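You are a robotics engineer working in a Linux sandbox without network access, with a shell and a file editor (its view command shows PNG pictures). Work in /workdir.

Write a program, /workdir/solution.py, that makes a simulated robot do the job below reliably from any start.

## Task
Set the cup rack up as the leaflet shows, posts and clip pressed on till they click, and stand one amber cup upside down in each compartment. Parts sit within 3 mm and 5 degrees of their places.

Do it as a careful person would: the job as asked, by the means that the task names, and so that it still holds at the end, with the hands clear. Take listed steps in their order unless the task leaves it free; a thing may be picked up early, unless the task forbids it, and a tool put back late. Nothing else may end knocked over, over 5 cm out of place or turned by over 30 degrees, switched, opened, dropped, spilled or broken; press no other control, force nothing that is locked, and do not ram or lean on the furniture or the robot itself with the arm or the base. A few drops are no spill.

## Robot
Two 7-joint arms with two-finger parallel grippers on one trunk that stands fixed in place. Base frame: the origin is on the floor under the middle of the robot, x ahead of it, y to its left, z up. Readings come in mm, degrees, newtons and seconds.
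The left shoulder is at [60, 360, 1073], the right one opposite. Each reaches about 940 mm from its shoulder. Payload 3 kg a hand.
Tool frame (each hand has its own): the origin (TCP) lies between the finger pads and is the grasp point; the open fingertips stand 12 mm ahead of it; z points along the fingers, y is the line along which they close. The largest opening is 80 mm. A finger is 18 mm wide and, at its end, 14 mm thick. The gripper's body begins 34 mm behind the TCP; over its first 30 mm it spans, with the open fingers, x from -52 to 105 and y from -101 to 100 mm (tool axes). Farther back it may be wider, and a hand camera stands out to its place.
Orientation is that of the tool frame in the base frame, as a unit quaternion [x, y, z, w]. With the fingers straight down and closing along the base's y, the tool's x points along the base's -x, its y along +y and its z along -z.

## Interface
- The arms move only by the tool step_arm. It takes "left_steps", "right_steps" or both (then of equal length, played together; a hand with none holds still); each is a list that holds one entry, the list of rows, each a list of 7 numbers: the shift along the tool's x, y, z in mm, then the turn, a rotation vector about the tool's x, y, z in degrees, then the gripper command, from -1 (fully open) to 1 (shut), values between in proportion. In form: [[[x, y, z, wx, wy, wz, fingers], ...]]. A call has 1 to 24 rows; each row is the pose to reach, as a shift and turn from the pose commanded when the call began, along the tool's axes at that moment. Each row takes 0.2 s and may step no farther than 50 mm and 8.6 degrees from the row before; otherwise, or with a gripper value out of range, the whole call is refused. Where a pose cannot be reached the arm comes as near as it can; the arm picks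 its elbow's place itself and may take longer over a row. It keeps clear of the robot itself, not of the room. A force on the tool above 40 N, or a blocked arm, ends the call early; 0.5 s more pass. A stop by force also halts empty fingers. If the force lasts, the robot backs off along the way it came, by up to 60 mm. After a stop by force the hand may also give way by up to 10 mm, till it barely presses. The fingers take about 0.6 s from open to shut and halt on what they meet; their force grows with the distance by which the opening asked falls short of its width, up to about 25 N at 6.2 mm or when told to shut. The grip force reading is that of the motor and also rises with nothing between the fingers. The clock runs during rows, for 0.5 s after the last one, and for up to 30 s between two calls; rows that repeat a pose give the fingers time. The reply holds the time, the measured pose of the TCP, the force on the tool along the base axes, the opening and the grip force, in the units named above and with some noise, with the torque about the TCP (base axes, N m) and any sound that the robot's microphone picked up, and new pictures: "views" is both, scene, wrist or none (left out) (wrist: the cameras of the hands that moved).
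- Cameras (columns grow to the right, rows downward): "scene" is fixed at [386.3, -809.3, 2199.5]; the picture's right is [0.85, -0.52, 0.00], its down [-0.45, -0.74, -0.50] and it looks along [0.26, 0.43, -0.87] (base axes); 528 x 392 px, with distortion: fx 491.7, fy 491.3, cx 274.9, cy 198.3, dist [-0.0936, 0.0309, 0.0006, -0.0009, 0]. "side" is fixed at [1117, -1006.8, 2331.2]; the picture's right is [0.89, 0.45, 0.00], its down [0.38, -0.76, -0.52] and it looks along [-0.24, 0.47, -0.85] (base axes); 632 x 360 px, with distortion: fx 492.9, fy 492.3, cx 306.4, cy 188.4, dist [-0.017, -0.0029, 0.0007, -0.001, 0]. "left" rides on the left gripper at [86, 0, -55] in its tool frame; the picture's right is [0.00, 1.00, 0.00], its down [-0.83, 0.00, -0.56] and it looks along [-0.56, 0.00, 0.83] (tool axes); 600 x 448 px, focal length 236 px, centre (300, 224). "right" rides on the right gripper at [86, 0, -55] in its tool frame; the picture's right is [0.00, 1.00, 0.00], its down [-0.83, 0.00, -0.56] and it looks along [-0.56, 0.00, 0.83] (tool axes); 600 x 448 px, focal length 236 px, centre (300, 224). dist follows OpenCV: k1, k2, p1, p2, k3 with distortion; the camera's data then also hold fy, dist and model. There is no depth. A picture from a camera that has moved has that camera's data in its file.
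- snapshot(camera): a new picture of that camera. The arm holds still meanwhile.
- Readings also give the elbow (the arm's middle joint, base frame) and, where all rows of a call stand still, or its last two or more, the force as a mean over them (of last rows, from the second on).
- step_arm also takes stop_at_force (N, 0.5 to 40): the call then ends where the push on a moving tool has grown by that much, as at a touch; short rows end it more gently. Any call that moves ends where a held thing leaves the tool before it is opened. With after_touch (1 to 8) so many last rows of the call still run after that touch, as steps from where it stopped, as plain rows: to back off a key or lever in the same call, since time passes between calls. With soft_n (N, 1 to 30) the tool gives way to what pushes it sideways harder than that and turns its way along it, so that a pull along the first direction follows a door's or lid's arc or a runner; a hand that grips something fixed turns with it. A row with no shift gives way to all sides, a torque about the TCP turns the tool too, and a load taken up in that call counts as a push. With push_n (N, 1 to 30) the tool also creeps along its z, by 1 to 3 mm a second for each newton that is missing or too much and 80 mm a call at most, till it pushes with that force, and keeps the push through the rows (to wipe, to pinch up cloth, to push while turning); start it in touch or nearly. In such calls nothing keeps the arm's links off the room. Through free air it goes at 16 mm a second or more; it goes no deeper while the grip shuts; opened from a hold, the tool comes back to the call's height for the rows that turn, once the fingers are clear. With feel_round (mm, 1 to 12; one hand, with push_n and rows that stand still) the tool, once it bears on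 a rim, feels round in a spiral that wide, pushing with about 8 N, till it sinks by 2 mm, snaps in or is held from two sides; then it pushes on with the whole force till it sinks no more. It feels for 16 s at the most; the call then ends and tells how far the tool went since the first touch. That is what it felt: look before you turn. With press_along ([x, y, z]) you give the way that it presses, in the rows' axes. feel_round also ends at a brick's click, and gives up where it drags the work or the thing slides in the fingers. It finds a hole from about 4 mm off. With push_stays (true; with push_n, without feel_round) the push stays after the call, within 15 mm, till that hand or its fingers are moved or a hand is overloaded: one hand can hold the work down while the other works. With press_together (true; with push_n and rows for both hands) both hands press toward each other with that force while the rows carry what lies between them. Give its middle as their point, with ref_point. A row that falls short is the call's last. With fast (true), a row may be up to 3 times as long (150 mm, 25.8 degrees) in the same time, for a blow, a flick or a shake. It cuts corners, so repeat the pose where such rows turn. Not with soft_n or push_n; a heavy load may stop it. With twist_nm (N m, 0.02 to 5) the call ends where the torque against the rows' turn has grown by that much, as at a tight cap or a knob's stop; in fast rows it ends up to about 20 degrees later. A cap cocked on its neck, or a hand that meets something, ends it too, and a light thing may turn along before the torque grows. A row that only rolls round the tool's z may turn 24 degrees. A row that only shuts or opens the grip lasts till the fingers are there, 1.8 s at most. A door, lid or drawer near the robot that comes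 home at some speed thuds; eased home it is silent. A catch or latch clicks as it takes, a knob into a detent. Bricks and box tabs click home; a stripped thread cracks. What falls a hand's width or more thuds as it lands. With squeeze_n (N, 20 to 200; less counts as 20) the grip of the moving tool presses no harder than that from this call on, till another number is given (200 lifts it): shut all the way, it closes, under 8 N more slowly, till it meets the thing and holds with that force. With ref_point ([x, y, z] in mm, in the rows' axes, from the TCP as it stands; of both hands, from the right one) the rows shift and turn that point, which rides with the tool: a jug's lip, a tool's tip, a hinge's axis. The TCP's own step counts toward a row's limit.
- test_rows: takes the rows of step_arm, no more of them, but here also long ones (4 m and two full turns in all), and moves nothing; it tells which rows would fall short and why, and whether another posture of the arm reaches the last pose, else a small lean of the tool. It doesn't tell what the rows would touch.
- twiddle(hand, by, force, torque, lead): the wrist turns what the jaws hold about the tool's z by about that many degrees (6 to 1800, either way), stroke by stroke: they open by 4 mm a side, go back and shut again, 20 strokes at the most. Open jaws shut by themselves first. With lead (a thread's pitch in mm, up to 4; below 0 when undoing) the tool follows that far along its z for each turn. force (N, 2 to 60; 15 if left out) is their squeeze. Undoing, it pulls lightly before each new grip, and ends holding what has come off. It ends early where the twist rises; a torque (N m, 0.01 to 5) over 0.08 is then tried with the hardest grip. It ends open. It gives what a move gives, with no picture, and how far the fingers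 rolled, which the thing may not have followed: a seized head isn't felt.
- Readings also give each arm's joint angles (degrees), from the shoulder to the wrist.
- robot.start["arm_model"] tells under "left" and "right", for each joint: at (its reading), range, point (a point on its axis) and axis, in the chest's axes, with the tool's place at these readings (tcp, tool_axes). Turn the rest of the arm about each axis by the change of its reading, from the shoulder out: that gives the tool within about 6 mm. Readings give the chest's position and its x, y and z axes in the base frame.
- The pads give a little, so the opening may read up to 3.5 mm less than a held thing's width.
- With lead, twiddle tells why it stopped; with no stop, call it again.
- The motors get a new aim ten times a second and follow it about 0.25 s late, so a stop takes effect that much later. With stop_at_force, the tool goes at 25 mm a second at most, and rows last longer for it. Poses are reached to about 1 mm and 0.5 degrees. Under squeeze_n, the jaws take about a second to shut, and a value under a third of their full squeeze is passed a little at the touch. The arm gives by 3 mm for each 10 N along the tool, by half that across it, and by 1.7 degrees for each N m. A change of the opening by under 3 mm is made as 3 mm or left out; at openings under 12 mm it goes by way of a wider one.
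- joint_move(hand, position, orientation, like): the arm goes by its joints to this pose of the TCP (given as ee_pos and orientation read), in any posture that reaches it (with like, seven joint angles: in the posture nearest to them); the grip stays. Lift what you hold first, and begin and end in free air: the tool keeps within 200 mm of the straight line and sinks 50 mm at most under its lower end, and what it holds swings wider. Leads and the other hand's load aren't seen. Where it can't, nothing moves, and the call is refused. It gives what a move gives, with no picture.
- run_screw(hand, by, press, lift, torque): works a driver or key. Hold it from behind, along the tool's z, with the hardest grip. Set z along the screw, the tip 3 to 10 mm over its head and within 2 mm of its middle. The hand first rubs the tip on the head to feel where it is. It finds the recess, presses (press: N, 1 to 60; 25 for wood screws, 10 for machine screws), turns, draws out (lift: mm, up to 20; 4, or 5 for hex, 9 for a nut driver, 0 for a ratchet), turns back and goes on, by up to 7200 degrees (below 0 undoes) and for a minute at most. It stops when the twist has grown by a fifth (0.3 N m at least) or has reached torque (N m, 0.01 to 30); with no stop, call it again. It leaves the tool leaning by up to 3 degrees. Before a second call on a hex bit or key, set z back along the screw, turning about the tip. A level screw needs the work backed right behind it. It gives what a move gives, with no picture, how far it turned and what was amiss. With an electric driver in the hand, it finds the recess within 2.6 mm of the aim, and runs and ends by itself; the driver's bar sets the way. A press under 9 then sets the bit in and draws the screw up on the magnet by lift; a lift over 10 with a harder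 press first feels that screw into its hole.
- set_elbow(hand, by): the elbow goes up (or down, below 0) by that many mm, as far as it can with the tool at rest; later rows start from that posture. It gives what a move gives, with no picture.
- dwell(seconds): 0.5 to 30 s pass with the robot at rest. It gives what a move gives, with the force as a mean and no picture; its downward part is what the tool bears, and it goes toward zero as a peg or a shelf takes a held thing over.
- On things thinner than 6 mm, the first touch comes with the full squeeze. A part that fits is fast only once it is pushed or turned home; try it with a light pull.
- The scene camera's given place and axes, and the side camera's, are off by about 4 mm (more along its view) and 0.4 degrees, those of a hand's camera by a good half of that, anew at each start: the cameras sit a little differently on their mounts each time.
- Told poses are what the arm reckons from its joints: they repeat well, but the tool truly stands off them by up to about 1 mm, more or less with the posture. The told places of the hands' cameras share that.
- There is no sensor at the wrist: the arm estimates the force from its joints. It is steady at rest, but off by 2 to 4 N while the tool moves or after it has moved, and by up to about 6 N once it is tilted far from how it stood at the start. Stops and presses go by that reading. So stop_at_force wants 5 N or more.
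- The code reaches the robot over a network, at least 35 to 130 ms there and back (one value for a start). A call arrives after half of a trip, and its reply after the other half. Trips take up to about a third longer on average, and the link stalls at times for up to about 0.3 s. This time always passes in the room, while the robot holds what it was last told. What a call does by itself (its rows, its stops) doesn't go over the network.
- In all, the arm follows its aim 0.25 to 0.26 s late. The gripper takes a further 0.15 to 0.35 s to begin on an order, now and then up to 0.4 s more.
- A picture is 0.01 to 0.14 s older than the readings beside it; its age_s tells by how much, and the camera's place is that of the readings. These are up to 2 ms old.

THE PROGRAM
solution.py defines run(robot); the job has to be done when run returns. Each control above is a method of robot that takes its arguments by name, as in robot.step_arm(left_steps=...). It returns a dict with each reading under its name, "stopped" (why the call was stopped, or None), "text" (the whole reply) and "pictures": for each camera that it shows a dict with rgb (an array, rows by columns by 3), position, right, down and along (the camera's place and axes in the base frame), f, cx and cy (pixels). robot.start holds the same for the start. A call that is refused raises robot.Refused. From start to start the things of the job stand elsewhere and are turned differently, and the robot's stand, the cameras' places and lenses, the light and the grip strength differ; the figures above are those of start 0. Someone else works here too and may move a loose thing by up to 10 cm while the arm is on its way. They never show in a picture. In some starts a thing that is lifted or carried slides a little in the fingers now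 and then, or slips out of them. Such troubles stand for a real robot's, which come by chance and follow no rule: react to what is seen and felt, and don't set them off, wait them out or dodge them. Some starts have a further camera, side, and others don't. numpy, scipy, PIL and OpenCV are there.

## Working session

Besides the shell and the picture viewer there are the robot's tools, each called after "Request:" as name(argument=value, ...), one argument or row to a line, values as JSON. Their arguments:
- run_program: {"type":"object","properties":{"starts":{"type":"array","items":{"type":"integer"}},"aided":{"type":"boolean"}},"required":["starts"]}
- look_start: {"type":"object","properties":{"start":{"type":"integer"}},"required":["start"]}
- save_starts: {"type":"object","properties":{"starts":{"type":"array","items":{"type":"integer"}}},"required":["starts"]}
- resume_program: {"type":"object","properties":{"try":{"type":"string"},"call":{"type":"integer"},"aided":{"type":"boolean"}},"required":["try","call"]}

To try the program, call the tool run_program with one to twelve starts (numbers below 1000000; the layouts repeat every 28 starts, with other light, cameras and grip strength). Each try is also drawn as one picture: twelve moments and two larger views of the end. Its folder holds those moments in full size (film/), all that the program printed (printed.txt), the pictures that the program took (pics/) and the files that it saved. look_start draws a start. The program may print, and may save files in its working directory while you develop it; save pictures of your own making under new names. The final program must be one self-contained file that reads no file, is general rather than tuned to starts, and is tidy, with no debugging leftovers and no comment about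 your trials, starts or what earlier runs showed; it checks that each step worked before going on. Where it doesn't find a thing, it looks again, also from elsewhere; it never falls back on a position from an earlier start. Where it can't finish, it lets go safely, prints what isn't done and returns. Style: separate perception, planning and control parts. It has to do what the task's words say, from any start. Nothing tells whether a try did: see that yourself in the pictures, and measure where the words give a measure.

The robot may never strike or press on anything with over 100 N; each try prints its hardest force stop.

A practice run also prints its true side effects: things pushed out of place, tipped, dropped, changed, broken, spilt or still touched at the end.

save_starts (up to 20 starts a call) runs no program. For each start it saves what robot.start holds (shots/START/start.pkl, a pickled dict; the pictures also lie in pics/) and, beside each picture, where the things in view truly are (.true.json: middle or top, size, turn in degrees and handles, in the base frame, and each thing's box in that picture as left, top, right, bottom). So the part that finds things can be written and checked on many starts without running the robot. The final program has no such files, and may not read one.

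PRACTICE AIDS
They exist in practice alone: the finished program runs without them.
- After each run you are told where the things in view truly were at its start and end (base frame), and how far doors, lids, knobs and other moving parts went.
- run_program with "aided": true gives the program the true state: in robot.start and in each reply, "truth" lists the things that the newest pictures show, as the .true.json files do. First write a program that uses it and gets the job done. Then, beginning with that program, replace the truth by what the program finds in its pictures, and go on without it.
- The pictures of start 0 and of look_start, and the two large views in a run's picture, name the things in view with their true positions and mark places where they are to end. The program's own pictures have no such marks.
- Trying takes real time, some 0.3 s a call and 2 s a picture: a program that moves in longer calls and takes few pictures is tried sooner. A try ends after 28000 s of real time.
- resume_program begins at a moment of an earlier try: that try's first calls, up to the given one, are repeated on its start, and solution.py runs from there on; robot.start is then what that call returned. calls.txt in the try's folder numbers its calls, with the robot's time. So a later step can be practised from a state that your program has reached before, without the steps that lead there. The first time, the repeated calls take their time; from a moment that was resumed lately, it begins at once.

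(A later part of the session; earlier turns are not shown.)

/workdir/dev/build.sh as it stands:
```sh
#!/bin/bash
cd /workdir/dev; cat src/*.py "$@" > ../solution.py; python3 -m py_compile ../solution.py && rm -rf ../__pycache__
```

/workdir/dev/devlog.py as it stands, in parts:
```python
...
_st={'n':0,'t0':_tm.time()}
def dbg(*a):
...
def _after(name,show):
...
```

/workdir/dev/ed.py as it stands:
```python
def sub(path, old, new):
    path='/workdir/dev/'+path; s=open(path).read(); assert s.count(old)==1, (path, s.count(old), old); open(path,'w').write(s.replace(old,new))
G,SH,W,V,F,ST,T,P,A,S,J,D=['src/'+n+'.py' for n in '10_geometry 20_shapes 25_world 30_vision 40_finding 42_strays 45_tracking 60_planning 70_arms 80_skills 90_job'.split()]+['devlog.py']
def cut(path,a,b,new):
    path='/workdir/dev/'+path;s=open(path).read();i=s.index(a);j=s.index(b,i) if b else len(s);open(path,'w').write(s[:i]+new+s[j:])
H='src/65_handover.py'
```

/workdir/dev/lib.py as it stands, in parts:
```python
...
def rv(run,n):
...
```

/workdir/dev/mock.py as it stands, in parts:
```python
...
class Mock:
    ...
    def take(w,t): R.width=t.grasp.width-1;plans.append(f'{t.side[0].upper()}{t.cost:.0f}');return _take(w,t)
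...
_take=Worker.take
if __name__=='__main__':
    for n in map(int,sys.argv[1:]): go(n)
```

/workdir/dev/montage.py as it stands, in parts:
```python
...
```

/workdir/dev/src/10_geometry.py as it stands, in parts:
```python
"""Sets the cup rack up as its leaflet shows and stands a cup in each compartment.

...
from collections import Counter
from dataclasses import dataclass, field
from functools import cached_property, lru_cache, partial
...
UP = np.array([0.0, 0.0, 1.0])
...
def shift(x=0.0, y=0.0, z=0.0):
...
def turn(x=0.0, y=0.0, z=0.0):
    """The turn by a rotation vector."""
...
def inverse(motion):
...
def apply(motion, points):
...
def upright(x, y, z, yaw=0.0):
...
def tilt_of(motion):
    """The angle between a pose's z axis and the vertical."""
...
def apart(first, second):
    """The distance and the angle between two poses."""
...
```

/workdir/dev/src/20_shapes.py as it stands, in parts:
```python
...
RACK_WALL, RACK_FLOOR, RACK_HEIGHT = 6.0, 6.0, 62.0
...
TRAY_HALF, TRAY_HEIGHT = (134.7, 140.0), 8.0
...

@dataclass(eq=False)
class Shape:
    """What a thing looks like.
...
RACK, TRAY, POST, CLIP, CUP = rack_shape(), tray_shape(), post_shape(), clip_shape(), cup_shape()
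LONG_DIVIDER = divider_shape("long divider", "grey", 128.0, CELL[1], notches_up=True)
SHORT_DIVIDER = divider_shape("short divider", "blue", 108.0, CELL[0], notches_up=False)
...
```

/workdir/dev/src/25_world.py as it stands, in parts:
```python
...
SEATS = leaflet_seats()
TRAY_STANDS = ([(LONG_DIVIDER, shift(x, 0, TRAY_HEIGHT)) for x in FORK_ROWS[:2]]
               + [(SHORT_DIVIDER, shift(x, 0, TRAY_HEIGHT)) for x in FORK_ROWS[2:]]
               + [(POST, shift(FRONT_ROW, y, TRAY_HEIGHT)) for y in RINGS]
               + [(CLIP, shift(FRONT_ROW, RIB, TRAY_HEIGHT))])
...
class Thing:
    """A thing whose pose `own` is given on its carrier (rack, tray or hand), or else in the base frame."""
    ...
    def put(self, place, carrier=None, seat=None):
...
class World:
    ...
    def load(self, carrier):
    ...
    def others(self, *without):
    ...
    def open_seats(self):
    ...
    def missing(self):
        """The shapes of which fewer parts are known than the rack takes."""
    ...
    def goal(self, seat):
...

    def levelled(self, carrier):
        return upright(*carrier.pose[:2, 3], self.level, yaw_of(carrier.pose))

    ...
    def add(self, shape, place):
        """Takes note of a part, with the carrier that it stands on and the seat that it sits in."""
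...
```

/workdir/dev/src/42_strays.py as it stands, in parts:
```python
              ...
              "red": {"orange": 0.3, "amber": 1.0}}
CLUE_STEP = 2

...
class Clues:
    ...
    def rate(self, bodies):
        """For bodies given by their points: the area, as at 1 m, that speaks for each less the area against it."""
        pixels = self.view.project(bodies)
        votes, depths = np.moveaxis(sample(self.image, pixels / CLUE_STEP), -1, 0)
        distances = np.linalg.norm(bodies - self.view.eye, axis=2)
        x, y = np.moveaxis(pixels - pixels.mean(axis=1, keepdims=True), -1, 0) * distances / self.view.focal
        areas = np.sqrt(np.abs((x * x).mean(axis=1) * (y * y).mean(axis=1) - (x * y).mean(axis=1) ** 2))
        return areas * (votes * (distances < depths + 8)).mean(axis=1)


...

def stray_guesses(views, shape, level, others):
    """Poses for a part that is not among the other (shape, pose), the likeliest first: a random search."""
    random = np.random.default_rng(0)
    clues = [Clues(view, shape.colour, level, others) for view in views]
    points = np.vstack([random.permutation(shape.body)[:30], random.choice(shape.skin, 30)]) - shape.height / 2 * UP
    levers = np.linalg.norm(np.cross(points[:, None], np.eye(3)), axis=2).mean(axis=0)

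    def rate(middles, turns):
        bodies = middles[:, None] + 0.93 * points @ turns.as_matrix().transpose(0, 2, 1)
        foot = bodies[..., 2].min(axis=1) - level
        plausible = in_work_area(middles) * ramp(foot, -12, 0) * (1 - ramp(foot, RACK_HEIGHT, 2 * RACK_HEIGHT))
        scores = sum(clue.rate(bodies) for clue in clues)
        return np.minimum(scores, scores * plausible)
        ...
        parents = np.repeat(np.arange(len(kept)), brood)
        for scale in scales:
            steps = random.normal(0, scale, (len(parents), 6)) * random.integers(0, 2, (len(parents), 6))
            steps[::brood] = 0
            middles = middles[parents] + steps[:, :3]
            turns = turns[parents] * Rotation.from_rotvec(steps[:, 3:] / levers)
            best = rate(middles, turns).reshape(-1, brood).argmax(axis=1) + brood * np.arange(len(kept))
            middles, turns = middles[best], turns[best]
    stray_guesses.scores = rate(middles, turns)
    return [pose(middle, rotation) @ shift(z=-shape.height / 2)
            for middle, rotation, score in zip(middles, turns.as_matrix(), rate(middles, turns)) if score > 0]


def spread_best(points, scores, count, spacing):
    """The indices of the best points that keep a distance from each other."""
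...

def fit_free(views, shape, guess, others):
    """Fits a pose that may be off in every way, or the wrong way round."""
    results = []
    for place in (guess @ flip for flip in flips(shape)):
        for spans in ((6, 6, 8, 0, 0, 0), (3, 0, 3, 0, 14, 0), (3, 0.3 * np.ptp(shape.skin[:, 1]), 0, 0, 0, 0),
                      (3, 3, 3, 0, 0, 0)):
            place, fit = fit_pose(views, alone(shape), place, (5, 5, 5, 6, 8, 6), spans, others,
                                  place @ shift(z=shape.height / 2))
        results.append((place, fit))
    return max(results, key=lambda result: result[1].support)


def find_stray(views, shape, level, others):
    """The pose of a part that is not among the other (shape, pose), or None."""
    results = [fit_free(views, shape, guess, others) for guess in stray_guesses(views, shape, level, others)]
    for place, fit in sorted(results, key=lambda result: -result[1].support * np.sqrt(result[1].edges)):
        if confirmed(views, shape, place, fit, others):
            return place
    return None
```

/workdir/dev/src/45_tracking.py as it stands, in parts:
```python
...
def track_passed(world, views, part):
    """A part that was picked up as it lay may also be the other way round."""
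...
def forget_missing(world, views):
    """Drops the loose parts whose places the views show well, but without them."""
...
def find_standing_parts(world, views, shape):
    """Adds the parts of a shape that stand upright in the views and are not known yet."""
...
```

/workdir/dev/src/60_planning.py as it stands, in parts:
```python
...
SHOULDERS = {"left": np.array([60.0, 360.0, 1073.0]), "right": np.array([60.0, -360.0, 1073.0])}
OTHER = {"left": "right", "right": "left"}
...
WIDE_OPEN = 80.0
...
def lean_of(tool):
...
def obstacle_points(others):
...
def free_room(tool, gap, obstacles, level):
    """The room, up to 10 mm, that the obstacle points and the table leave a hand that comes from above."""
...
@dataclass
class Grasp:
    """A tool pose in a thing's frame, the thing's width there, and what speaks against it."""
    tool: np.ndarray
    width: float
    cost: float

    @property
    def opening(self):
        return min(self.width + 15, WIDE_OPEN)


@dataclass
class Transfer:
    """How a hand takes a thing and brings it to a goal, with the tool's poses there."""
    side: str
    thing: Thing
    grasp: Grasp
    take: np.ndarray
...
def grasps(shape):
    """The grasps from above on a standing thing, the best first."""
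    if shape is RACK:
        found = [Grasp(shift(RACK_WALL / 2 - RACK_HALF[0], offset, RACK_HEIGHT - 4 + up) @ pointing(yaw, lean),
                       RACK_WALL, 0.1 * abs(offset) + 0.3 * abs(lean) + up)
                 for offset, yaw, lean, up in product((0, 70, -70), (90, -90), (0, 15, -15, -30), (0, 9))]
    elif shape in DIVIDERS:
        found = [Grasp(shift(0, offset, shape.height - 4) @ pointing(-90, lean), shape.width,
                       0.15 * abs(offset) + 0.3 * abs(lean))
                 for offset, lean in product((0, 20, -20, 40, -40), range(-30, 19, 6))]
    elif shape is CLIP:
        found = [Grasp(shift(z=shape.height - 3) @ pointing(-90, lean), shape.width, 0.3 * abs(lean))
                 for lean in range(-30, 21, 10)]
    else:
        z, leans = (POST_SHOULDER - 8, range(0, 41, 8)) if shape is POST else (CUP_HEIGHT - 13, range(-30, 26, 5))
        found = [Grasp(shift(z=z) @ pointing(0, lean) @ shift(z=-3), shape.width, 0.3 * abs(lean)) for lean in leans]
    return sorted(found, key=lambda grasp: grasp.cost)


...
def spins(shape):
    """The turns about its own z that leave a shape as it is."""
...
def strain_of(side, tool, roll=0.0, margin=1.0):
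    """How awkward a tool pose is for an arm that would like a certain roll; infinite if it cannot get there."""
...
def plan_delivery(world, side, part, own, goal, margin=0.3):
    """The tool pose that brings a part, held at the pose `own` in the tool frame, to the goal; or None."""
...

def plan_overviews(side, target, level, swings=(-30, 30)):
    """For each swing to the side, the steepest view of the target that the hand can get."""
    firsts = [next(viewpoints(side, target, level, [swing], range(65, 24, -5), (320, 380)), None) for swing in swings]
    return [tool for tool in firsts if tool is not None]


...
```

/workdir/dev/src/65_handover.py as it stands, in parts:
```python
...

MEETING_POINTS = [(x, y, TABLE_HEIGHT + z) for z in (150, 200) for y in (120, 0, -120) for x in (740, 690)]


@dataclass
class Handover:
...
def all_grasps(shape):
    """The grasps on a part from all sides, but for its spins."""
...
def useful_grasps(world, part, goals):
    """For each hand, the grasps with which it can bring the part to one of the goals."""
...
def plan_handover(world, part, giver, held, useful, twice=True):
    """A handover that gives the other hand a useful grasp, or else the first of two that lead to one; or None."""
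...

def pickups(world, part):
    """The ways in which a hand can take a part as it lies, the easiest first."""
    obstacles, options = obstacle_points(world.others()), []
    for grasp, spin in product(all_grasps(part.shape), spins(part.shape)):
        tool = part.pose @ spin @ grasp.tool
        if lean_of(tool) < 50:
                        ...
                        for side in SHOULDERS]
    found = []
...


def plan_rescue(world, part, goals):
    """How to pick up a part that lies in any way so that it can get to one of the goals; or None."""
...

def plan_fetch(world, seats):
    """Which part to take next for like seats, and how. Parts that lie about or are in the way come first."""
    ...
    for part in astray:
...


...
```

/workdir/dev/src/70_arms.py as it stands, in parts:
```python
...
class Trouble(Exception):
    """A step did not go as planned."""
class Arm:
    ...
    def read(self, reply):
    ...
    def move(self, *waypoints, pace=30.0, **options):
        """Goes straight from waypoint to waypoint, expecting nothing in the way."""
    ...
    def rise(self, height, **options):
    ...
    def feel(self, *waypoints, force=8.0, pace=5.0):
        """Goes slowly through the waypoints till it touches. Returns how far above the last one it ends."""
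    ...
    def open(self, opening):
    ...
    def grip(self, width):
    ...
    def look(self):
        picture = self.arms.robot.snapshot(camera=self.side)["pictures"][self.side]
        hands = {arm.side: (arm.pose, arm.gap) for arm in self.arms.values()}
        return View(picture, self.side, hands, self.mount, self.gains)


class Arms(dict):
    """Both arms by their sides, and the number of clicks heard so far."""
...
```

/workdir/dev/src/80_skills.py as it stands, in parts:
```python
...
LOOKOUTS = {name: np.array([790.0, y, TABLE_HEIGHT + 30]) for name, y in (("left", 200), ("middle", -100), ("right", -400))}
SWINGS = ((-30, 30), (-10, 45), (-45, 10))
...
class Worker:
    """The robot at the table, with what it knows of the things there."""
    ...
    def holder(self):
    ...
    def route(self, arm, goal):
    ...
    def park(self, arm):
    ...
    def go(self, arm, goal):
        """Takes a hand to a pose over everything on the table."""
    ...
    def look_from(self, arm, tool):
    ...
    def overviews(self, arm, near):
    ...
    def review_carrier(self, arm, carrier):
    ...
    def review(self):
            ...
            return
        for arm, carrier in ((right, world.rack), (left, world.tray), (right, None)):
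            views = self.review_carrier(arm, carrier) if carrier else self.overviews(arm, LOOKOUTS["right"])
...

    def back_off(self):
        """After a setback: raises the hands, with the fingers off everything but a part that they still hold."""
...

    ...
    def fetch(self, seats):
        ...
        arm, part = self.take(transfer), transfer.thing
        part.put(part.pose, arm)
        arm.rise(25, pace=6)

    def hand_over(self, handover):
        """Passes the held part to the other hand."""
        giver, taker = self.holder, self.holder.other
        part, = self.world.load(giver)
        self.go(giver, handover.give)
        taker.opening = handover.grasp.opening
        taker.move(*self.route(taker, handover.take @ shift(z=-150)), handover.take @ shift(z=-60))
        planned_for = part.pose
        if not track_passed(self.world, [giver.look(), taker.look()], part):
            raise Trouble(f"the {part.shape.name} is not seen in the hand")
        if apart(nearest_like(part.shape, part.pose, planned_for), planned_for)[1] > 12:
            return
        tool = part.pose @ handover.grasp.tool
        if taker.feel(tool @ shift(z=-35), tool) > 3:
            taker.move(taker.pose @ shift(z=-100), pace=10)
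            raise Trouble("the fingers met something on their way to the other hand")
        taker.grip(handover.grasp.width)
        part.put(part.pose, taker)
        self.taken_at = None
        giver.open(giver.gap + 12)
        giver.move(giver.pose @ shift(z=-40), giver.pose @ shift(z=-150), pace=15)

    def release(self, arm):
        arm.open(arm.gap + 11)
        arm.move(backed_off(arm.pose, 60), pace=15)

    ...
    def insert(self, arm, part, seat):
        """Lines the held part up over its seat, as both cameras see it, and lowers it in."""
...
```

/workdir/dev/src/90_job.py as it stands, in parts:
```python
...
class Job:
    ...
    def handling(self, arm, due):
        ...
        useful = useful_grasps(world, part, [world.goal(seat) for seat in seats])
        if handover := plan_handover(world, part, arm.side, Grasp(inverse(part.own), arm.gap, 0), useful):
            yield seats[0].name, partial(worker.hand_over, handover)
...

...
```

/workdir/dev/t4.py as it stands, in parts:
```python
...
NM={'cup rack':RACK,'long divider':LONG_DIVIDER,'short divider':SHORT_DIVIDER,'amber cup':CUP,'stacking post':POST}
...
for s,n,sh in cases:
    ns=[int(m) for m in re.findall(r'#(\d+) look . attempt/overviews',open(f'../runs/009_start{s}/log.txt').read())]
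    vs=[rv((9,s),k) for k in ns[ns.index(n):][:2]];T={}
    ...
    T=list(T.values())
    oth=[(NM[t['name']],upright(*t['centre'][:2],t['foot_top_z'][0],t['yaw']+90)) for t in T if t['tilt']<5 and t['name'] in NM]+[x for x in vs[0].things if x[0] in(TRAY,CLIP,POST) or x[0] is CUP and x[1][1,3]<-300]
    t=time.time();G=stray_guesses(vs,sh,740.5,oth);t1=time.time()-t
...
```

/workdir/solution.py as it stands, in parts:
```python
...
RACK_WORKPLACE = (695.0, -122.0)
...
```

View /tmp/a.png

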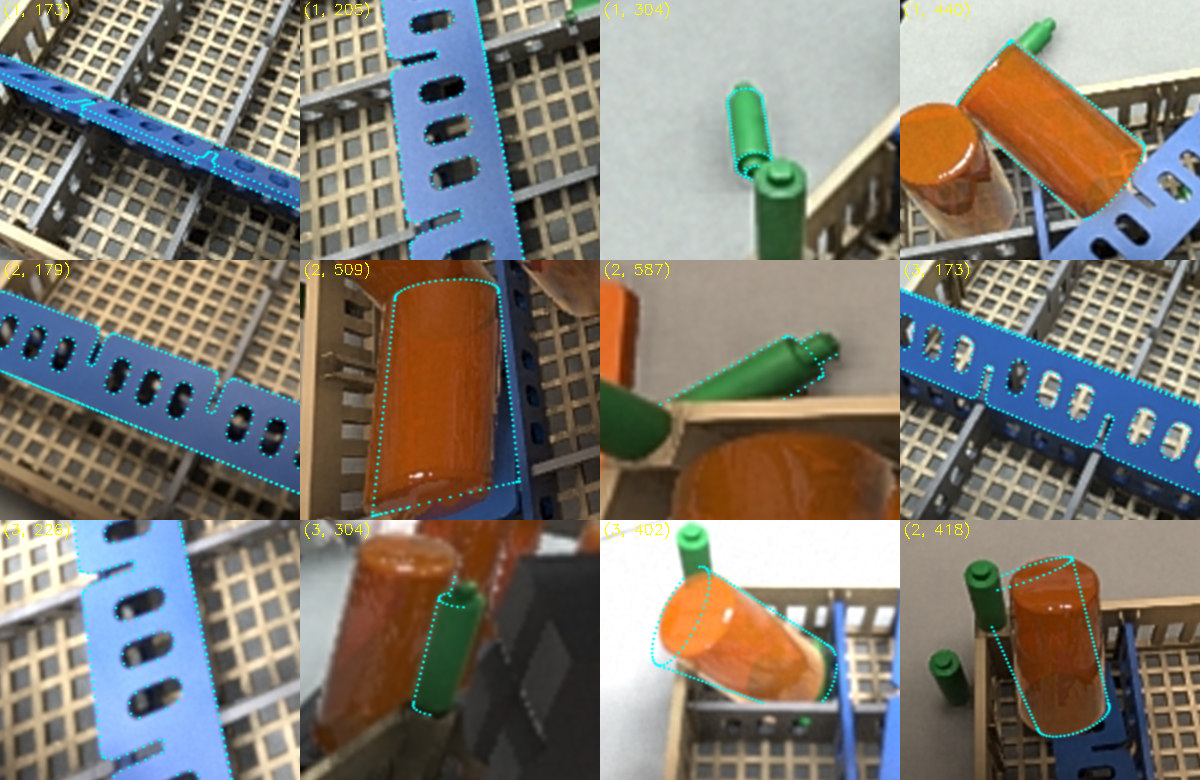

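```bash
cd /workdir/dev; cp src/42_strays.py /tmp/42.py; cat > t7.py <<'E'
exec(open('t4.py').read().split('ims=[]')[0])
src=open('src/42_strays.py').read();data=[]
for s,n,sh in cases:
    if n==304: continue
    ns=[int(m) for m in re.findall(r'#(\d+) look . attempt/overviews',open(f'../runs/009_start{s}/log.txt').read())]
    vs=[rv((9,s),k) for k in ns[ns.index(n):][:2]];T={}
    for v in vs:
        for t in v.d['truth']: T[(t['name'],tuple(np.round(np.array(t['centre'])/10)))]=t
    T=list(T.values())
    oth=[(NM[t['name']],upright(*t['centre'][:2],t['foot_top_z'][0],t['yaw']+90)) for t in T if t['tilt']<5 and t['name'] in NM]+[x for x in vs[0].things if x[0] in(TRAY,CLIP,POST) or x[0] is CUP and x[1][1,3]<-300]
    data.append((vs,sh,oth,[t for t in T if NM.get(t['name']) is sh and t['tilt']>=5]))
for ex,shr,nb in ((1,1.0,30),(.5,1.0,30),(.5,.95,30),(.5,.95,5),(1,1.0,5),(0,.95,5),(.25,.95,15)):
    g=dict(vars(lib));exec(src.replace('return areas *',f'return areas**{ex} *').replace('0.93 *',f'{shr} *').replace('[:30]',f'[:{nb}]').replace('skin, 30',f'skin, {80-nb}'),g);o=[]
    for vs,sh,oth,tr in data:
        P=g['stray_guesses'](vs,sh,740.5,oth)[0];c=apply(P,(0,0,sh.height/2));b=min(tr,key=lambda t:np.linalg.norm(t['centre']-c))
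        o.append(f"{sh.name[-3:]} {np.linalg.norm(b['centre']-c):2.0f}/{min(abs(tilt_of(P)-b['tilt']),abs(180-tilt_of(P)-b['tilt'])):2.0f}")
    print(ex,shr,nb,*o)
E
python3 t7.py
```

```text
1 1.0 30 der  7/11 der  5/ 2 cup 11/ 7 der  4/14 cup 19/17 ost  4/ 6 der  8/ 5 der 48/ 8 cup  9/17 cup 11/22
0.5 1.0 30 der  5/14 der 17/49 cup 11/10 der  2/15 cup 29/40 ost 24/51 der  7/19 der  7/ 0 cup  7/12 cup 10/ 8
0.5 0.95 30 der  6/11 der 15/ 4 cup  7/ 0 der  5/14 cup 33/10 ost 10/ 9 der  5/15 der  5/ 1 cup  6/ 8 cup  7/ 4
0.5 0.95 5 der  6/16 der  4/ 4 cup 10/ 1 der  5/19 cup 43/15 ost  7/ 8 der  8/18 der  5/ 1 cup  8/ 0 cup  7/ 7
1 1.0 5 der 10/ 0 der  4/11 cup 14/ 7 der  5/24 cup 26/ 4 ost 10/16 der  7/21 der  8/11 cup 22/39 cup 17/ 1
0 0.95 5 der  6/18 der 14/54 cup 19/33 der 17/62 cup 21/46 ost 27/46 der 13/19 der  8/ 1 cup 10/21 cup  8/12
0.25 0.95 15 der  5/18 der  6/11 cup  4/11 der  8/34 cup 37/ 3 ost 27/49 der  4/23 der  7/ 1 cup  8/ 1 cup  9/12
```

```bash
cd /workdir/dev; cat > /tmp/e.py <<'E'
import sys;sys.path.insert(0,'/workdir/dev')
from ed import *
sub(ST,'''"""For bodies given by their points: the area, as at 1 m, that speaks for each less the area against it."""''','''"""For bodies given by their points: the mean vote of the pixels on each, times the size of its silhouette."""''')
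sub(ST,"areas = np.sqrt(np.abs((x * x).mean(axis=1) * (y * y).mean(axis=1) - (x * y).mean(axis=1) ** 2))","sizes = np.abs((x * x).mean(axis=1) * (y * y).mean(axis=1) - (x * y).mean(axis=1) ** 2) ** 0.25")
sub(ST,"return areas *","return sizes *")
sub(ST,"0.93 *","0.95 *");sub(ST,"[:30], random.choice(shape.skin, 30)","[:20], random.choice(shape.skin, 50)")
sub(P,"def plan_overviews(side, target, level, swings=(-30, 30)):","def plan_overviews(side, target, level, swings, distances=(320, 380)):")
sub(P,"range(65, 24, -5), (320, 380)), None)","range(65, 24, -5), distances), None)")
cut(S,'        for arm, carrier in ((right, world.rack)','    def back_off','''        all_views = []
        for arm, carrier in ((right, world.rack), (left, world.tray), (right, None)):
            views = self.review_carrier(arm, carrier) if carrier else self.overviews(arm, LOOKOUTS["right"])
            forget_missing(world, views)
            for shape in world.missing():
                find_standing_parts(world, views, shape)
            all_views += views
        for shape in world.missing():
            while shape in world.missing() and self.seek(shape, all_views):
                pass

    def seek(self, shape, views):
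        """Looks closely with both hands where the views hint at a part that lies about. Returns whether it is found."""
        world = self.world
        for near in stray_spots(views, shape, world.level, world.others()):
            swings = 1.4 * np.array(SWINGS[self.setbacks % len(SWINGS)])
            close = [self.look_from(arm, tool) for arm in self.arms.values()
                     for tool in plan_overviews(arm.side, near, world.level, swings, (220, 260, 300, 350, 400))]
            place = find_stray(close, shape, world.level, world.others())
            if place is not None:
                world.add(shape, place)
                return True
        return False

''')
sub(ST,'def fit_free(','''def stray_spots(views, shape, level, others):
    """Up to two points that are worth a closer look for a part."""
    middles = np.array([apply(guess, shape.height / 2 * UP) for guess in stray_guesses(views, shape, level, others)])
    return middles[spread_best(middles, -np.arange(len(middles)), 2, 90)]


def fit_free(''')
sub(ST,"(4, ())","(12, ())")
sub(ST,"in stray_guesses(views, shape, level, others)]\n    for","in stray_guesses(views, shape, level, others)[:4]]\n    for")
cut(S,'    def hand_over','    def release','''    def hand_over(self, handover):
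        """Passes the held part to the other hand, unless a look shows that it lies otherwise than planned."""
        giver, taker = self.holder, self.holder.other
        part, = self.world.load(giver)
        taker.opening = handover.grasp.opening
        self.park(taker)
        self.go(giver, handover.give)
        taker.move(*self.route(taker, handover.take @ shift(z=-150)), handover.take @ shift(z=-60))
        planned_for = part.pose
        try:
            if not track_passed(self.world, [giver.look(), taker.look()], part):
                raise Trouble(f"the {part.shape.name} is not seen in the hand")
            if apart(part.pose, planned_for)[1] < 12:
                tool = part.pose @ handover.grasp.tool
                if taker.feel(tool @ shift(z=-35), tool) > 3:
                    raise Trouble("the fingers met something on their way to the other hand")
                taker.grip(handover.grasp.width)
                part.put(part.pose, taker)
                self.taken_at = None
        finally:
            free = part.carrier.other
            free.open(max(free.opening, free.gap + 12))
            free.move(free.pose @ shift(z=-40), free.pose @ shift(z=-130), pace=15)

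''')
E
python3 /tmp/e.py
cat > t8.py <<'E'
"""rescue planning for parts lying about"""
from lib import *
def scene(n_seated,tray_x=800):
    W=World(level=740.5);W.rack=Thing(RACK,upright(*RACK_WORKPLACE,W.level));W.tray=Thing(TRAY,upright(tray_x,190,W.level))
    cups=[Thing(CUP,shift(775+80*i,-420+84*j,750.5)) for j in(1,0,-1) for i in(-1,0,1)]
    W.parts=[Thing(s,o,W.tray) for s,o in TRAY_STANDS]+cups
    for p,s in zip(W.parts[:n_seated],SEATS): p.put(W.goal(s),W.rack,s)
    return W
def lie(sh,x,y,z,yaw,tilt=90): return upright(x,y,740.5+z,yaw)@turn(y=tilt)@shift(z=-sh.height/2)
C={'post tray':(5,POST,730,120,17),'post gap':(5,POST,660,40,9),'post right':(4,POST,700,-290,9),'post mid':(5,POST,695,-122,15),'post corner':(5,POST,768,-36,15),'post ontop':(5,POST,731,-79,59),
'clip tray':(8,CLIP,730,90,14.5),'clip rack':(8,CLIP,622,-36,12.5),'cup mat':(15,CUP,760,-340,36),'cup rack':(11,CUP,690,-210,82),
'long tray':(0,LONG_DIVIDER,700,130,24),'long rack':(0,LONG_DIVIDER,700,-100,64),'long floor':(0,LONG_DIVIDER,700,-122,8),'short rack':(3,SHORT_DIVIDER,700,-60,52),'short tray':(3,SHORT_DIVIDER,790,160,10)}
if __name__=='__main__':
  for k in [k for k in C if any(a in k for a in sys.argv[1:])]:
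    n,sh,*xyz=C[k];o=[]
    for yaw in ((0,180) if sh is LONG_DIVIDER else range(0,360,60) if sh is not CLIP else range(0,360,90)):
        W=scene(n,720 if n<4 else 800);p=W.parts[n];W.parts.remove(p);W.add(sh,lie(sh,*xyz,yaw));p=W.parts[-1]
        goals=[W.goal(s) for s in W.open_seats() if s.shape is sh];t=time.time();r=plan_rescue(W,p,goals);t=time.time()-t;s=''
        if r:
            side,held=r.side,Grasp(inverse(p.pose)@r.take,r.grasp.width,0);s=side[0].upper()+f'{lean_of(r.take):.0f}';u=useful_grasps(W,p,goals)
            while not any(plan_delivery(W,side,p,inverse(held.tool),g,2.0) is not None for g in goals) and len(s)<8:
                h=plan_handover(W,p,side,held,u);side,held=OTHER[side],h.grasp;s+='>'
        o.append(f'{s or "--"} {t:.0f}s')
    print(k,'|',' | '.join(o),flush=True)
E
(timeout 550 python3 t8.py post > /tmp/1.txt 2>&1 & timeout 550 python3 t8.py clip cup long short > /tmp/2.txt 2>&1; wait); cat /tmp/1.txt /tmp/2.txt
```

```text
post tray | L0> 1s | L0> 1s | L15>> 3s | L0> 1s | L0> 1s | L15>> 1s
post gap | -- 0s | -- 0s | -- 1s | -- 0s | -- 0s | -- 1s
post right | -- 0s | -- 0s | -- 0s | -- 0s | -- 0s | -- 0s
post mid | -- 1s | -- 1s | -- 1s | -- 1s | -- 1s | -- 1s
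post corner | -- 1s | -- 0s | -- 1s | -- 1s | -- 0s | -- 1s
post ontop | R0> 1s | R0> 1s | R0> 1s | R0> 1s | R0> 1s | R0> 1s
clip tray | -- 0s | -- 0s | -- 0s | -- 0s
clip rack | -- 0s | -- 0s | -- 0s | -- 0s
cup mat | R0> 1s | R0> 1s | R0> 1s | R0> 1s | R0> 1s | R0> 1s
cup rack | R0> 1s | R0> 1s | R0> 1s | R0> 1s | R0> 1s | R0> 1s
long tray | -- 1s | -- 1s
long rack | R0> 0s | R0> 0s
long floor | R0> 1s | R0> 1s
short rack | L0> 1s | R0> 1s | R0> 1s | L0> 1s | R0> 1s | R0> 1s
short tray | L0> 1s | L0> 1s | L0> 1s | L0> 1s | L0> 1s | L0> 1s
```

```bash
cd /workdir/dev; cat > /tmp/e.py <<'E'
import sys;sys.path.insert(0,'/workdir/dev')
from ed import *
cut(P,'class Grasp:','@dataclass\nclass Transfer','''class Grasp:
    """A tool pose in a thing's frame, the thing's width there, and what speaks against it.

    The fingers come `slack` wider than the thing, and turned by `skew`, by which they turn it as they shut.
    """
    tool: np.ndarray
    width: float
    cost: float = 0.0
    slack: float = 15.0
    skew: tuple = (0, 0, 0)

    @property
    def opening(self):
        return min(self.width + self.slack, WIDE_OPEN)


''')
sub(G,'import dataclass, field','import dataclass, field, replace')
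sub(H,'''    if shape is CLIP:
        found += [(shift(z=z)''','''    if shape is POST:
        found += [(shift(z=middle) @ turn(x=side) @ shift(x), shape.height, 4) for side in (90, -90) for x in (0, 4, -4)]
    if shape is CLIP:
        found += [(shift(z=z)''')
sub(H,'''for x in (740, 690)]
''','''for x in (740, 690)]
APPROACHES = [(15, (0, 0, 0)), (7, (0, 0, 0))] + [(slack, (side * cant, 0, side * twist)) for slack, cant, twist
                                                  in ((9, 8, 0), (13, 0, 14), (21, 0, 28), (32, 0, 45)) for side in (1, -1)]
''')
cut(H,'def pickups','def plan_fetch','''def pickups(world, part, slack, skew):
    """The ways in which a hand can take a part as it lies, the easiest first."""
    obstacles, askew, options = obstacle_points(world.others()), turn(*skew), []
    for grasp, spin in product(all_grasps(part.shape), spins(part.shape)):
        tool = part.pose @ spin @ grasp.tool @ askew
        if lean_of(tool) < 50:
            held, cost = replace(grasp, tool=spin @ grasp.tool, slack=slack, skew=skew), grasp.cost + 0.25 * lean_of(tool)
            options += [Transfer(side, part, held, tool, tool, cost + strain_of(side, tool)) for side in SHOULDERS]
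    found = []
    for option in sorted(options, key=lambda option: option.cost):
        if option.cost < np.inf and len(found) < 60:
            room = free_room(option.take, option.grasp.opening, obstacles, world.floor_of(part))
            option.cost += 0.3 * max(0, 5 - room)
            found += [option] * bool(room > 0.8)
    return sorted(found, key=lambda option: option.cost)


def plan_rescue(world, part, goals):
    """How to pick up a part that lies in any way so that it can get to one of the goals; or None."""
    useful = useful_grasps(world, part, goals)
    for approach in APPROACHES:
        options = pickups(world, part, *approach)
        for twice, option in [*product([False], options), *product([True], options[:8])]:
            own = inverse(option.grasp.tool)
            if (any(plan_delivery(world, option.side, part, own, goal, 2.0) is not None for goal in goals)
                    or plan_handover(world, part, option.side, option.grasp, useful, twice)):
                return option
    return None


''')
sub(W,'    def levelled(','''    def floor_of(self, part):
        return self.level + {self.tray: TRAY_HEIGHT, self.rack: RACK_FLOOR}.get(part.carrier, 0)

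    def levelled(''')
sub(S,'''        part.put(part.pose, arm)
        arm.rise(25''','''        part.put(arm.pose @ turn(*transfer.grasp.skew) @ inverse(arm.pose) @ part.pose, arm)
        arm.rise(25''')
sub(J,"arm.gap, 0)","arm.gap)")
sub('t8.py',"Grasp(inverse(p.pose)@r.take,r.grasp.width,0);s=side[0].upper()+f'{lean_of(r.take):.0f}'","r.grasp;s=side[0].upper()+f'{lean_of(r.take):.0f}a{APPROACHES.index((held.slack,held.skew))}'")
sub('t8.py',"'post right':(4,POST,700,-290,9)","'post wall':(5,POST,700,22.5,9),'post front':(5,POST,620,150,9)")
E
python3 /tmp/e.py; (timeout 550 python3 t8.py post > /tmp/1.txt 2>&1 & timeout 550 python3 t8.py clip "long tray" > /tmp/2.txt 2>&1; wait); cat /tmp/1.txt /tmp/2.txt
```

```text
post tray | L0a0> 1s | L0a0> 1s | L15a0>> 1s | L0a0> 1s | L0a0> 1s | L0a4> 2s
post gap | R0a0> 1s | L21a9> 6s | -- 6s | R0a0> 1s | -- 5s | R0a6> 5s
post wall | L15a0> 1s | -- 4s | -- 5s | L15a0> 1s | -- 5s | -- 5s
post front | L0a0> 1s | R0a0> 1s | L0a0> 1s | L0a0> 1s | R0a0> 1s | L0a0> 1s
post mid | R0a1> 2s | -- 5s | -- 6s | R0a1> 2s | -- 5s | -- 6s
post corner | -- 4s | -- 4s | -- 4s | -- 4s | -- 4s | -- 4s
post ontop | R0a0> 1s | R0a0> 1s | R0a0> 1s | R0a0> 1s | R0a0> 1s | R0a0> 1s
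clip tray | -- 1s | -- 1s | -- 1s | -- 1s
clip rack | -- 1s | -- 2s | -- 1s | -- 2s
long tray | R0a6> 4s | R0a6> 4s
```

```bash
cd /workdir/dev; sed -i "s/'clip rack':(8,CLIP,622,-36,12.5)/'clip free':(8,CLIP,730,160,14.5),'clip gap':(8,CLIP,640,45,6.5),'clip near':(8,CLIP,730,70,14.5)/" t8.py; python3 t8.py "clip f" "clip g" "clip n"
cat > drop.py <<'E'


# ---- development: deliberate drops ----
import zlib as _zl
_dr={'n':0,'at':None}
_fetch=Worker.fetch
def _fe(self,seats):
    _fetch(self,seats)
    if 'rng' not in _dr:
        r=_dr['rng']=np.random.default_rng(_zl.crc32(np.asarray(self.arms.robot.start['pictures']['left']['rgb']).tobytes()))
        _dr['which']={int(r.integers(0,4)),*map(int,r.choice(range(4,8),2,replace=False)),*([8] if r.random()<.5 else []),*map(int,r.choice(range(9,18),2,replace=False))}
    k=SEATS.index(seats[0])
    if k in _dr['which']:
        _dr['which'].discard(k);_dr['at']=_dr['rng'].uniform(30,200);dbg('DROP planned',seats[0].name,_dr['at'])
Worker.fetch=_fe;_fe.__code__=_fe.__code__.replace(co_name='wrapped')
_call2=Arms.call
def _c2(self,control,**kw):
    for side,arm in self.items():
        rows=kw.get(side+'_steps')
        if rows and arm.held_width and _dr['at'] is not None and 'stop_at_force' not in kw:
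            rows=rows[0];run_=np.cumsum(np.linalg.norm(np.diff([[0,0,0]]+[r[:3] for r in rows],axis=0),axis=1));k=int(np.searchsorted(run_,_dr['at']))
            k=min(k,len(rows)-1);_dr['at']=None;g=1-(arm.gap+10)/40
            new=[list(rows[min(i,len(rows)-1,k+2)]) for i in range(min(k+7,24))]
            for r in new[k:k+3]: r[6]=g
            kw[side+'_steps']=[new];dbg('DROP now')
    return _call2(self,control,**kw)
Arms.call=_c2;_c2.__code__=_c2.__code__.replace(co_name='wrapped')
E
cat >> devlog.py <<'E'
_after('stray_guesses',lambda r,views,shape,*a:dbg('   guesses',shape.name,[getattr(v,'n',0) for v in views],*[f'{apply(g,shape.height/2*UP)} t{tilt_of(g):.0f} [{s:.1f}]' for g,s in zip(r[:3],_sg.scores if r else [])],'cpu',_st['cpu']))
_after('plan_rescue',lambda r,*a:dbg('   rescue',*((r.side,r.take[:3,3],'lean',lean_of(r.take),'w',r.grasp.width,r.grasp.slack,r.grasp.skew) if r else ['none']),'cpu',_st['cpu']))
E
sed -i 's/    stray_guesses.scores = rate/    _sg.scores = rate/' src/42_strays.py; sed -i 's/^CLUE_STEP = 2/CLUE_STEP = 2\ndef _sg(): pass/' src/42_strays.py; sed -i 's/stray_guesses.scores/lib._sg.scores/' t4.py; python3 mock.py 0; ./build.sh devlog.py drop.py
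```

```text
clip free | L0a0> 0s | L0a8> 7s | L0a0> 0s | L0a4> 3s
clip gap | -- 4s | R0a0> 0s | -- 4s | L15a0> 0s
clip near | -- 1s | L0a5> 1s | -- 1s | -- 2s
The rack is set up and filled.
0 t 508 202 100 spare 16.2  cpu 6 R1 L-1 R12 L1 L14 L7 L8 R2 L5 L0 L3 L1 R2 R1 R1 R1 R1 R1 R4 R4 R4
```

Request:
run_program(
  starts=[28,29,30,31],
  aided=true,
)

```text
start 28: the program ran to its end; ended at 682 s after 297 calls; force stops 0; side effects: none; picture: runs/012_start28/film.png
truly, at the start (base frame, mm): cup rack middle [769.0, -125.0, 771.0], turned -96.0 degrees; long divider middle [739.0, 183.0, 770.0], turned -91.0 degrees; long divider middle [787.0, 183.0, 770.0], turned -91.0 degrees; short divider middle [835.0, 182.0, 770.0], turned -91.0 degrees; short divider middle [883.0, 181.0, 770.0], turned -91.0 degrees; amber cup middle [855.0, -336.0, 796.0], turned -90.0 degrees; amber cup middle [855.0, -420.0, 796.0], turned -90.0 degrees; amber cup middle [855.0, -504.0, 796.0], turned -90.0 degrees; amber cup middle [775.0, -336.0, 796.0], turned -90.0 degrees; amber cup middle [775.0, -420.0, 796.0], turned -90.0 degrees; amber cup middle [775.0, -504.0, 796.0], turned -90.0 degrees; amber cup middle [695.0, -336.0, 796.0], turned -90.0 degrees; amber cup middle [695.0, -420.0, 796.0], turned -90.0 degrees; amber cup middle [695.0, -504.0, 796.0], turned -90.0 degrees; stacking post middle [679.0, 296.0, 778.0], turned -91.0 degrees; stacking post middle [678.0, 246.0, 778.0], turned -91.0 degrees
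truly, at the end (base frame, mm): cup rack middle [768.0, -121.0, 771.0], turned -89.0 degrees; long divider middle [768.0, 154.0, 759.0], turned -91.0 degrees; long divider middle [791.0, 182.0, 770.0], turned -91.0 degrees; short divider middle [767.0, -164.0, 768.0], turned -180.0 degrees; short divider middle [766.0, -78.0, 768.0], turned -179.0 degrees; amber cup middle [855.0, -336.0, 796.0], turned -90.0 degrees; amber cup middle [855.0, -420.0, 796.0], turned -90.0 degrees; amber cup middle [855.0, -504.0, 796.0], turned -90.0 degrees; amber cup middle [775.0, -336.0, 796.0], turned -90.0 degrees; amber cup middle [775.0, -420.0, 796.0], turned -90.0 degrees; amber cup middle [775.0, -504.0, 796.0], turned -90.0 degrees; amber cup middle [695.0, -336.0, 796.0], turned -90.0 degrees; amber cup middle [695.0, -420.0, 796.0], turned -90.0 degrees; amber cup middle [695.0, -504.0, 796.0], turned -90.0 degrees; stacking post middle [661.0, 3.0, 821.0], turned 92.0 degrees; stacking post middle [871.0, 5.0, 821.0], turned -74.0 degrees
far long divider: the load slipped in the right hand
far right post: the load slipped in the right hand
near left post: the load slipped in the left hand
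near right post: no post is in sight and within reach
near right post: no post is in sight and within reach
near right post: no post is in sight and within reach
near right post: no post is in sight and within reach
near right post: no post is in sight and within reach
near right post: no post is in sight and within reach
Not done: near right post; clip; far left cup; far middle cup; far right cup; middle left cup; middle middle cup; middle right cup; near left cup; near middle cup; near right cup
calls 297 wall 1026

start 29: the program ran to its end; ended at 1147 s after 443 calls; force stops 0; side effects: none; picture: runs/012_start29/film.png
truly, at the start (base frame, mm): cup rack middle [799.0, -142.0, 771.0], turned -90.0 degrees; long divider middle [767.0, 209.0, 770.0], turned -106.0 degrees; long divider middle [813.0, 196.0, 770.0], turned -106.0 degrees; short divider middle [860.0, 183.0, 770.0], turned -106.0 degrees; short divider middle [906.0, 170.0, 770.0], turned -106.0 degrees; amber cup middle [855.0, -336.0, 796.0], turned -90.0 degrees; amber cup middle [855.0, -420.0, 796.0], turned -90.0 degrees; amber cup middle [855.0, -504.0, 796.0], turned -90.0 degrees; amber cup middle [775.0, -336.0, 796.0], turned -90.0 degrees; amber cup middle [775.0, -420.0, 796.0], turned -90.0 degrees; amber cup middle [775.0, -504.0, 796.0], turned -90.0 degrees; amber cup middle [695.0, -336.0, 796.0], turned -90.0 degrees; amber cup middle [695.0, -420.0, 796.0], turned -90.0 degrees; amber cup middle [695.0, -504.0, 796.0], turned -90.0 degrees; stacking post middle [739.0, 334.0, 778.0], turned -106.0 degrees; stacking post middle [725.0, 286.0, 778.0], turned -106.0 degrees
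truly, at the end (base frame, mm): cup rack middle [797.0, -122.0, 771.0], turned -90.0 degrees; long divider middle [761.0, -122.0, 768.0], turned -90.0 degrees; long divider middle [834.0, -121.0, 768.0], turned -90.0 degrees; short divider middle [798.0, -165.0, 768.0], turned -180.0 degrees; short divider middle [797.0, -78.0, 768.0], turned -180.0 degrees; amber cup middle [855.0, -336.0, 796.0], turned -90.0 degrees; amber cup middle [855.0, -420.0, 796.0], turned -90.0 degrees; amber cup middle [855.0, -504.0, 796.0], turned -90.0 degrees; amber cup middle [775.0, -336.0, 796.0], turned -90.0 degrees; amber cup middle [775.0, -420.0, 796.0], turned -90.0 degrees; amber cup middle [775.0, -504.0, 796.0], turned -90.0 degrees; amber cup middle [695.0, -336.0, 796.0], turned -90.0 degrees; amber cup middle [695.0, -420.0, 796.0], turned -90.0 degrees; amber cup middle [695.0, -504.0, 796.0], turned -90.0 degrees; stacking post middle [692.0, 3.0, 821.0], turned -144.0 degrees; stacking post middle [902.0, 4.0, 821.0], turned -151.0 degrees
right short divider: the load slipped in the left hand
far left post: the load slipped in the left hand
far left post: the post is not where it was
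near left post: the load slipped in the left hand
near right post: no post is in sight and within reach
near right post: no post is in sight and within reach
near right post: no post is in sight and within reach
near right post: no post is in sight and within reach
clip: the load slipped in the left hand
clip: no clip is in sight and within reach
clip: no clip is in sight and within reach
clip: no clip is in sight and within reach
clip: no clip is in sight and within reach
clip: no clip is in sight and within reach
Not done: clip; far left cup; far middle cup; far right cup; middle left cup; middle middle cup; middle right cup; near left cup; near middle cup; near right cup
calls 443 wall 1688

start 30: the program ran to its end; ended at 565 s after 263 calls; force stops 0; side effects: none; picture: runs/012_start30/film.png
truly, at the start (base frame, mm): cup rack middle [766.0, -137.0, 771.0], turned -87.0 degrees; long divider middle [744.0, 197.0, 770.0], turned -88.0 degrees; long divider middle [792.0, 198.0, 770.0], turned -88.0 degrees; short divider middle [839.0, 200.0, 770.0], turned -88.0 degrees; short divider middle [887.0, 201.0, 770.0], turned -88.0 degrees; amber cup middle [855.0, -336.0, 796.0], turned -90.0 degrees; amber cup middle [855.0, -420.0, 796.0], turned -90.0 degrees; amber cup middle [855.0, -504.0, 796.0], turned -90.0 degrees; amber cup middle [775.0, -336.0, 796.0], turned -90.0 degrees; amber cup middle [775.0, -420.0, 796.0], turned -90.0 degrees; amber cup middle [775.0, -504.0, 796.0], turned -90.0 degrees; amber cup middle [695.0, -336.0, 796.0], turned -90.0 degrees; amber cup middle [695.0, -420.0, 796.0], turned -90.0 degrees; amber cup middle [695.0, -504.0, 796.0], turned -90.0 degrees; stacking post middle [678.0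, 307.0, 778.0], turned -88.0 degrees; stacking post middle [680.0, 257.0, 778.0], turned -88.0 degrees
truly, at the end (base frame, mm): cup rack middle [766.0, -121.0, 771.0], turned -90.0 degrees; long divider middle [742.0, 197.0, 770.0], turned -89.0 degrees; long divider middle [799.0, 158.0, 759.0], turned -77.0 degrees; short divider middle [767.0, -130.0, 748.0], turned -160.0 degrees; short divider middle [766.0, -78.0, 770.0], turned 0.0 degrees; amber cup middle [855.0, -336.0, 796.0], turned -90.0 degrees; amber cup middle [855.0, -420.0, 796.0], turned -90.0 degrees; amber cup middle [855.0, -504.0, 796.0], turned -90.0 degrees; amber cup middle [775.0, -336.0, 796.0], turned -90.0 degrees; amber cup middle [775.0, -420.0, 796.0], turned -90.0 degrees; amber cup middle [775.0, -504.0, 796.0], turned -90.0 degrees; amber cup middle [695.0, -336.0, 796.0], turned -90.0 degrees; amber cup middle [695.0, -420.0, 796.0], turned -90.0 degrees; amber cup middle [695.0, -504.0, 796.0], turned -90.0 degrees; stacking post middle [677.0, 307.0, 778.0], turned -89.0 degrees; stacking post middle [678.0, 257.0, 778.0], turned -89.0 degrees
far long divider: the load slipped in the left hand
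right short divider: the load slipped in the left hand
right short divider: the short divider does not go in
right short divider: the short divider does not go in
right short divider: the short divider does not go in
right short divider: the short divider does not go in
right short divider: the short divider does not go in
Not done: right short divider; far right post; far left post; near left post; near right post; clip; far left cup; far middle cup; far right cup; middle left cup; middle middle cup; middle right cup; near left cup; near middle cup; near right cup
calls 263 wall 927

start 31: the program ran to its end; ended at 521 s after 226 calls; force stops 0; side effects: none; picture: runs/012_start31/film.png
truly, at the start (base frame, mm): cup rack middle [797.0, -124.0, 771.0], turned -95.0 degrees; long divider middle [729.0, 200.0, 770.0], turned -87.0 degrees; long divider middle [777.0, 202.0, 770.0], turned -87.0 degrees; short divider middle [825.0, 204.0, 770.0], turned -87.0 degrees; short divider middle [873.0, 206.0, 770.0], turned -87.0 degrees; amber cup middle [852.0, -331.0, 796.0], turned -89.0 degrees; amber cup middle [854.0, -415.0, 796.0], turned -89.0 degrees; amber cup middle [856.0, -499.0, 796.0], turned -89.0 degrees; amber cup middle [772.0, -332.0, 796.0], turned -89.0 degrees; amber cup middle [774.0, -416.0, 796.0], turned -89.0 degrees; amber cup middle [776.0, -500.0, 796.0], turned -89.0 degrees; amber cup middle [692.0, -334.0, 796.0], turned -89.0 degrees; amber cup middle [694.0, -418.0, 796.0], turned -89.0 degrees; amber cup middle [696.0, -502.0, 796.0], turned -89.0 degrees; stacking post middle [662.0, 309.0, 778.0], turned -87.0 degrees; stacking post middle [665.0, 259.0, 778.0], turned -87.0 degrees
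truly, at the end (base frame, mm): cup rack middle [797.0, -122.0, 771.0], turned -90.0 degrees; long divider middle [760.0, -122.0, 768.0], turned -90.0 degrees; long divider middle [833.0, -123.0, 768.0], turned -90.0 degrees; short divider middle [803.0, 135.0, 759.0], turned -103.0 degrees; short divider middle [872.0, 200.0, 770.0], turned -89.0 degrees; amber cup middle [852.0, -331.0, 796.0], turned -89.0 degrees; amber cup middle [854.0, -415.0, 796.0], turned -89.0 degrees; amber cup middle [856.0, -499.0, 796.0], turned -89.0 degrees; amber cup middle [772.0, -332.0, 796.0], turned -89.0 degrees; amber cup middle [774.0, -416.0, 796.0], turned -89.0 degrees; amber cup middle [776.0, -500.0, 796.0], turned -89.0 degrees; amber cup middle [692.0, -334.0, 796.0], turned -89.0 degrees; amber cup middle [694.0, -418.0, 796.0], turned -89.0 degrees; amber cup middle [696.0, -502.0, 796.0], turned -89.0 degrees; stacking post middle [665.0, 310.0, 778.0], turned -90.0 degrees; stacking post middle [665.0, 260.0, 778.0], turned -90.0 degrees
right short divider: the load slipped in the left hand
right short divider: the left arm fell short
looking again: the left arm fell short
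right short divider: the left arm fell short
right short divider: the left arm fell short
right short divider: the left arm fell short
right short divider: the left arm fell short
left short divider: the left arm fell short
left short divider: the left arm fell short
left short divider: the left arm fell short
left short divider: the left arm fell short
left short divider: the left arm fell short
left short divider: the left arm fell short
Not done: right short divider; left short divider; far right post; far left post; near left post; near right post; clip; far left cup; far middle cup; far right cup; middle left cup; middle middle cup; middle right cup; near left cup; near middle cup; near right cup
calls 226 wall 920
```

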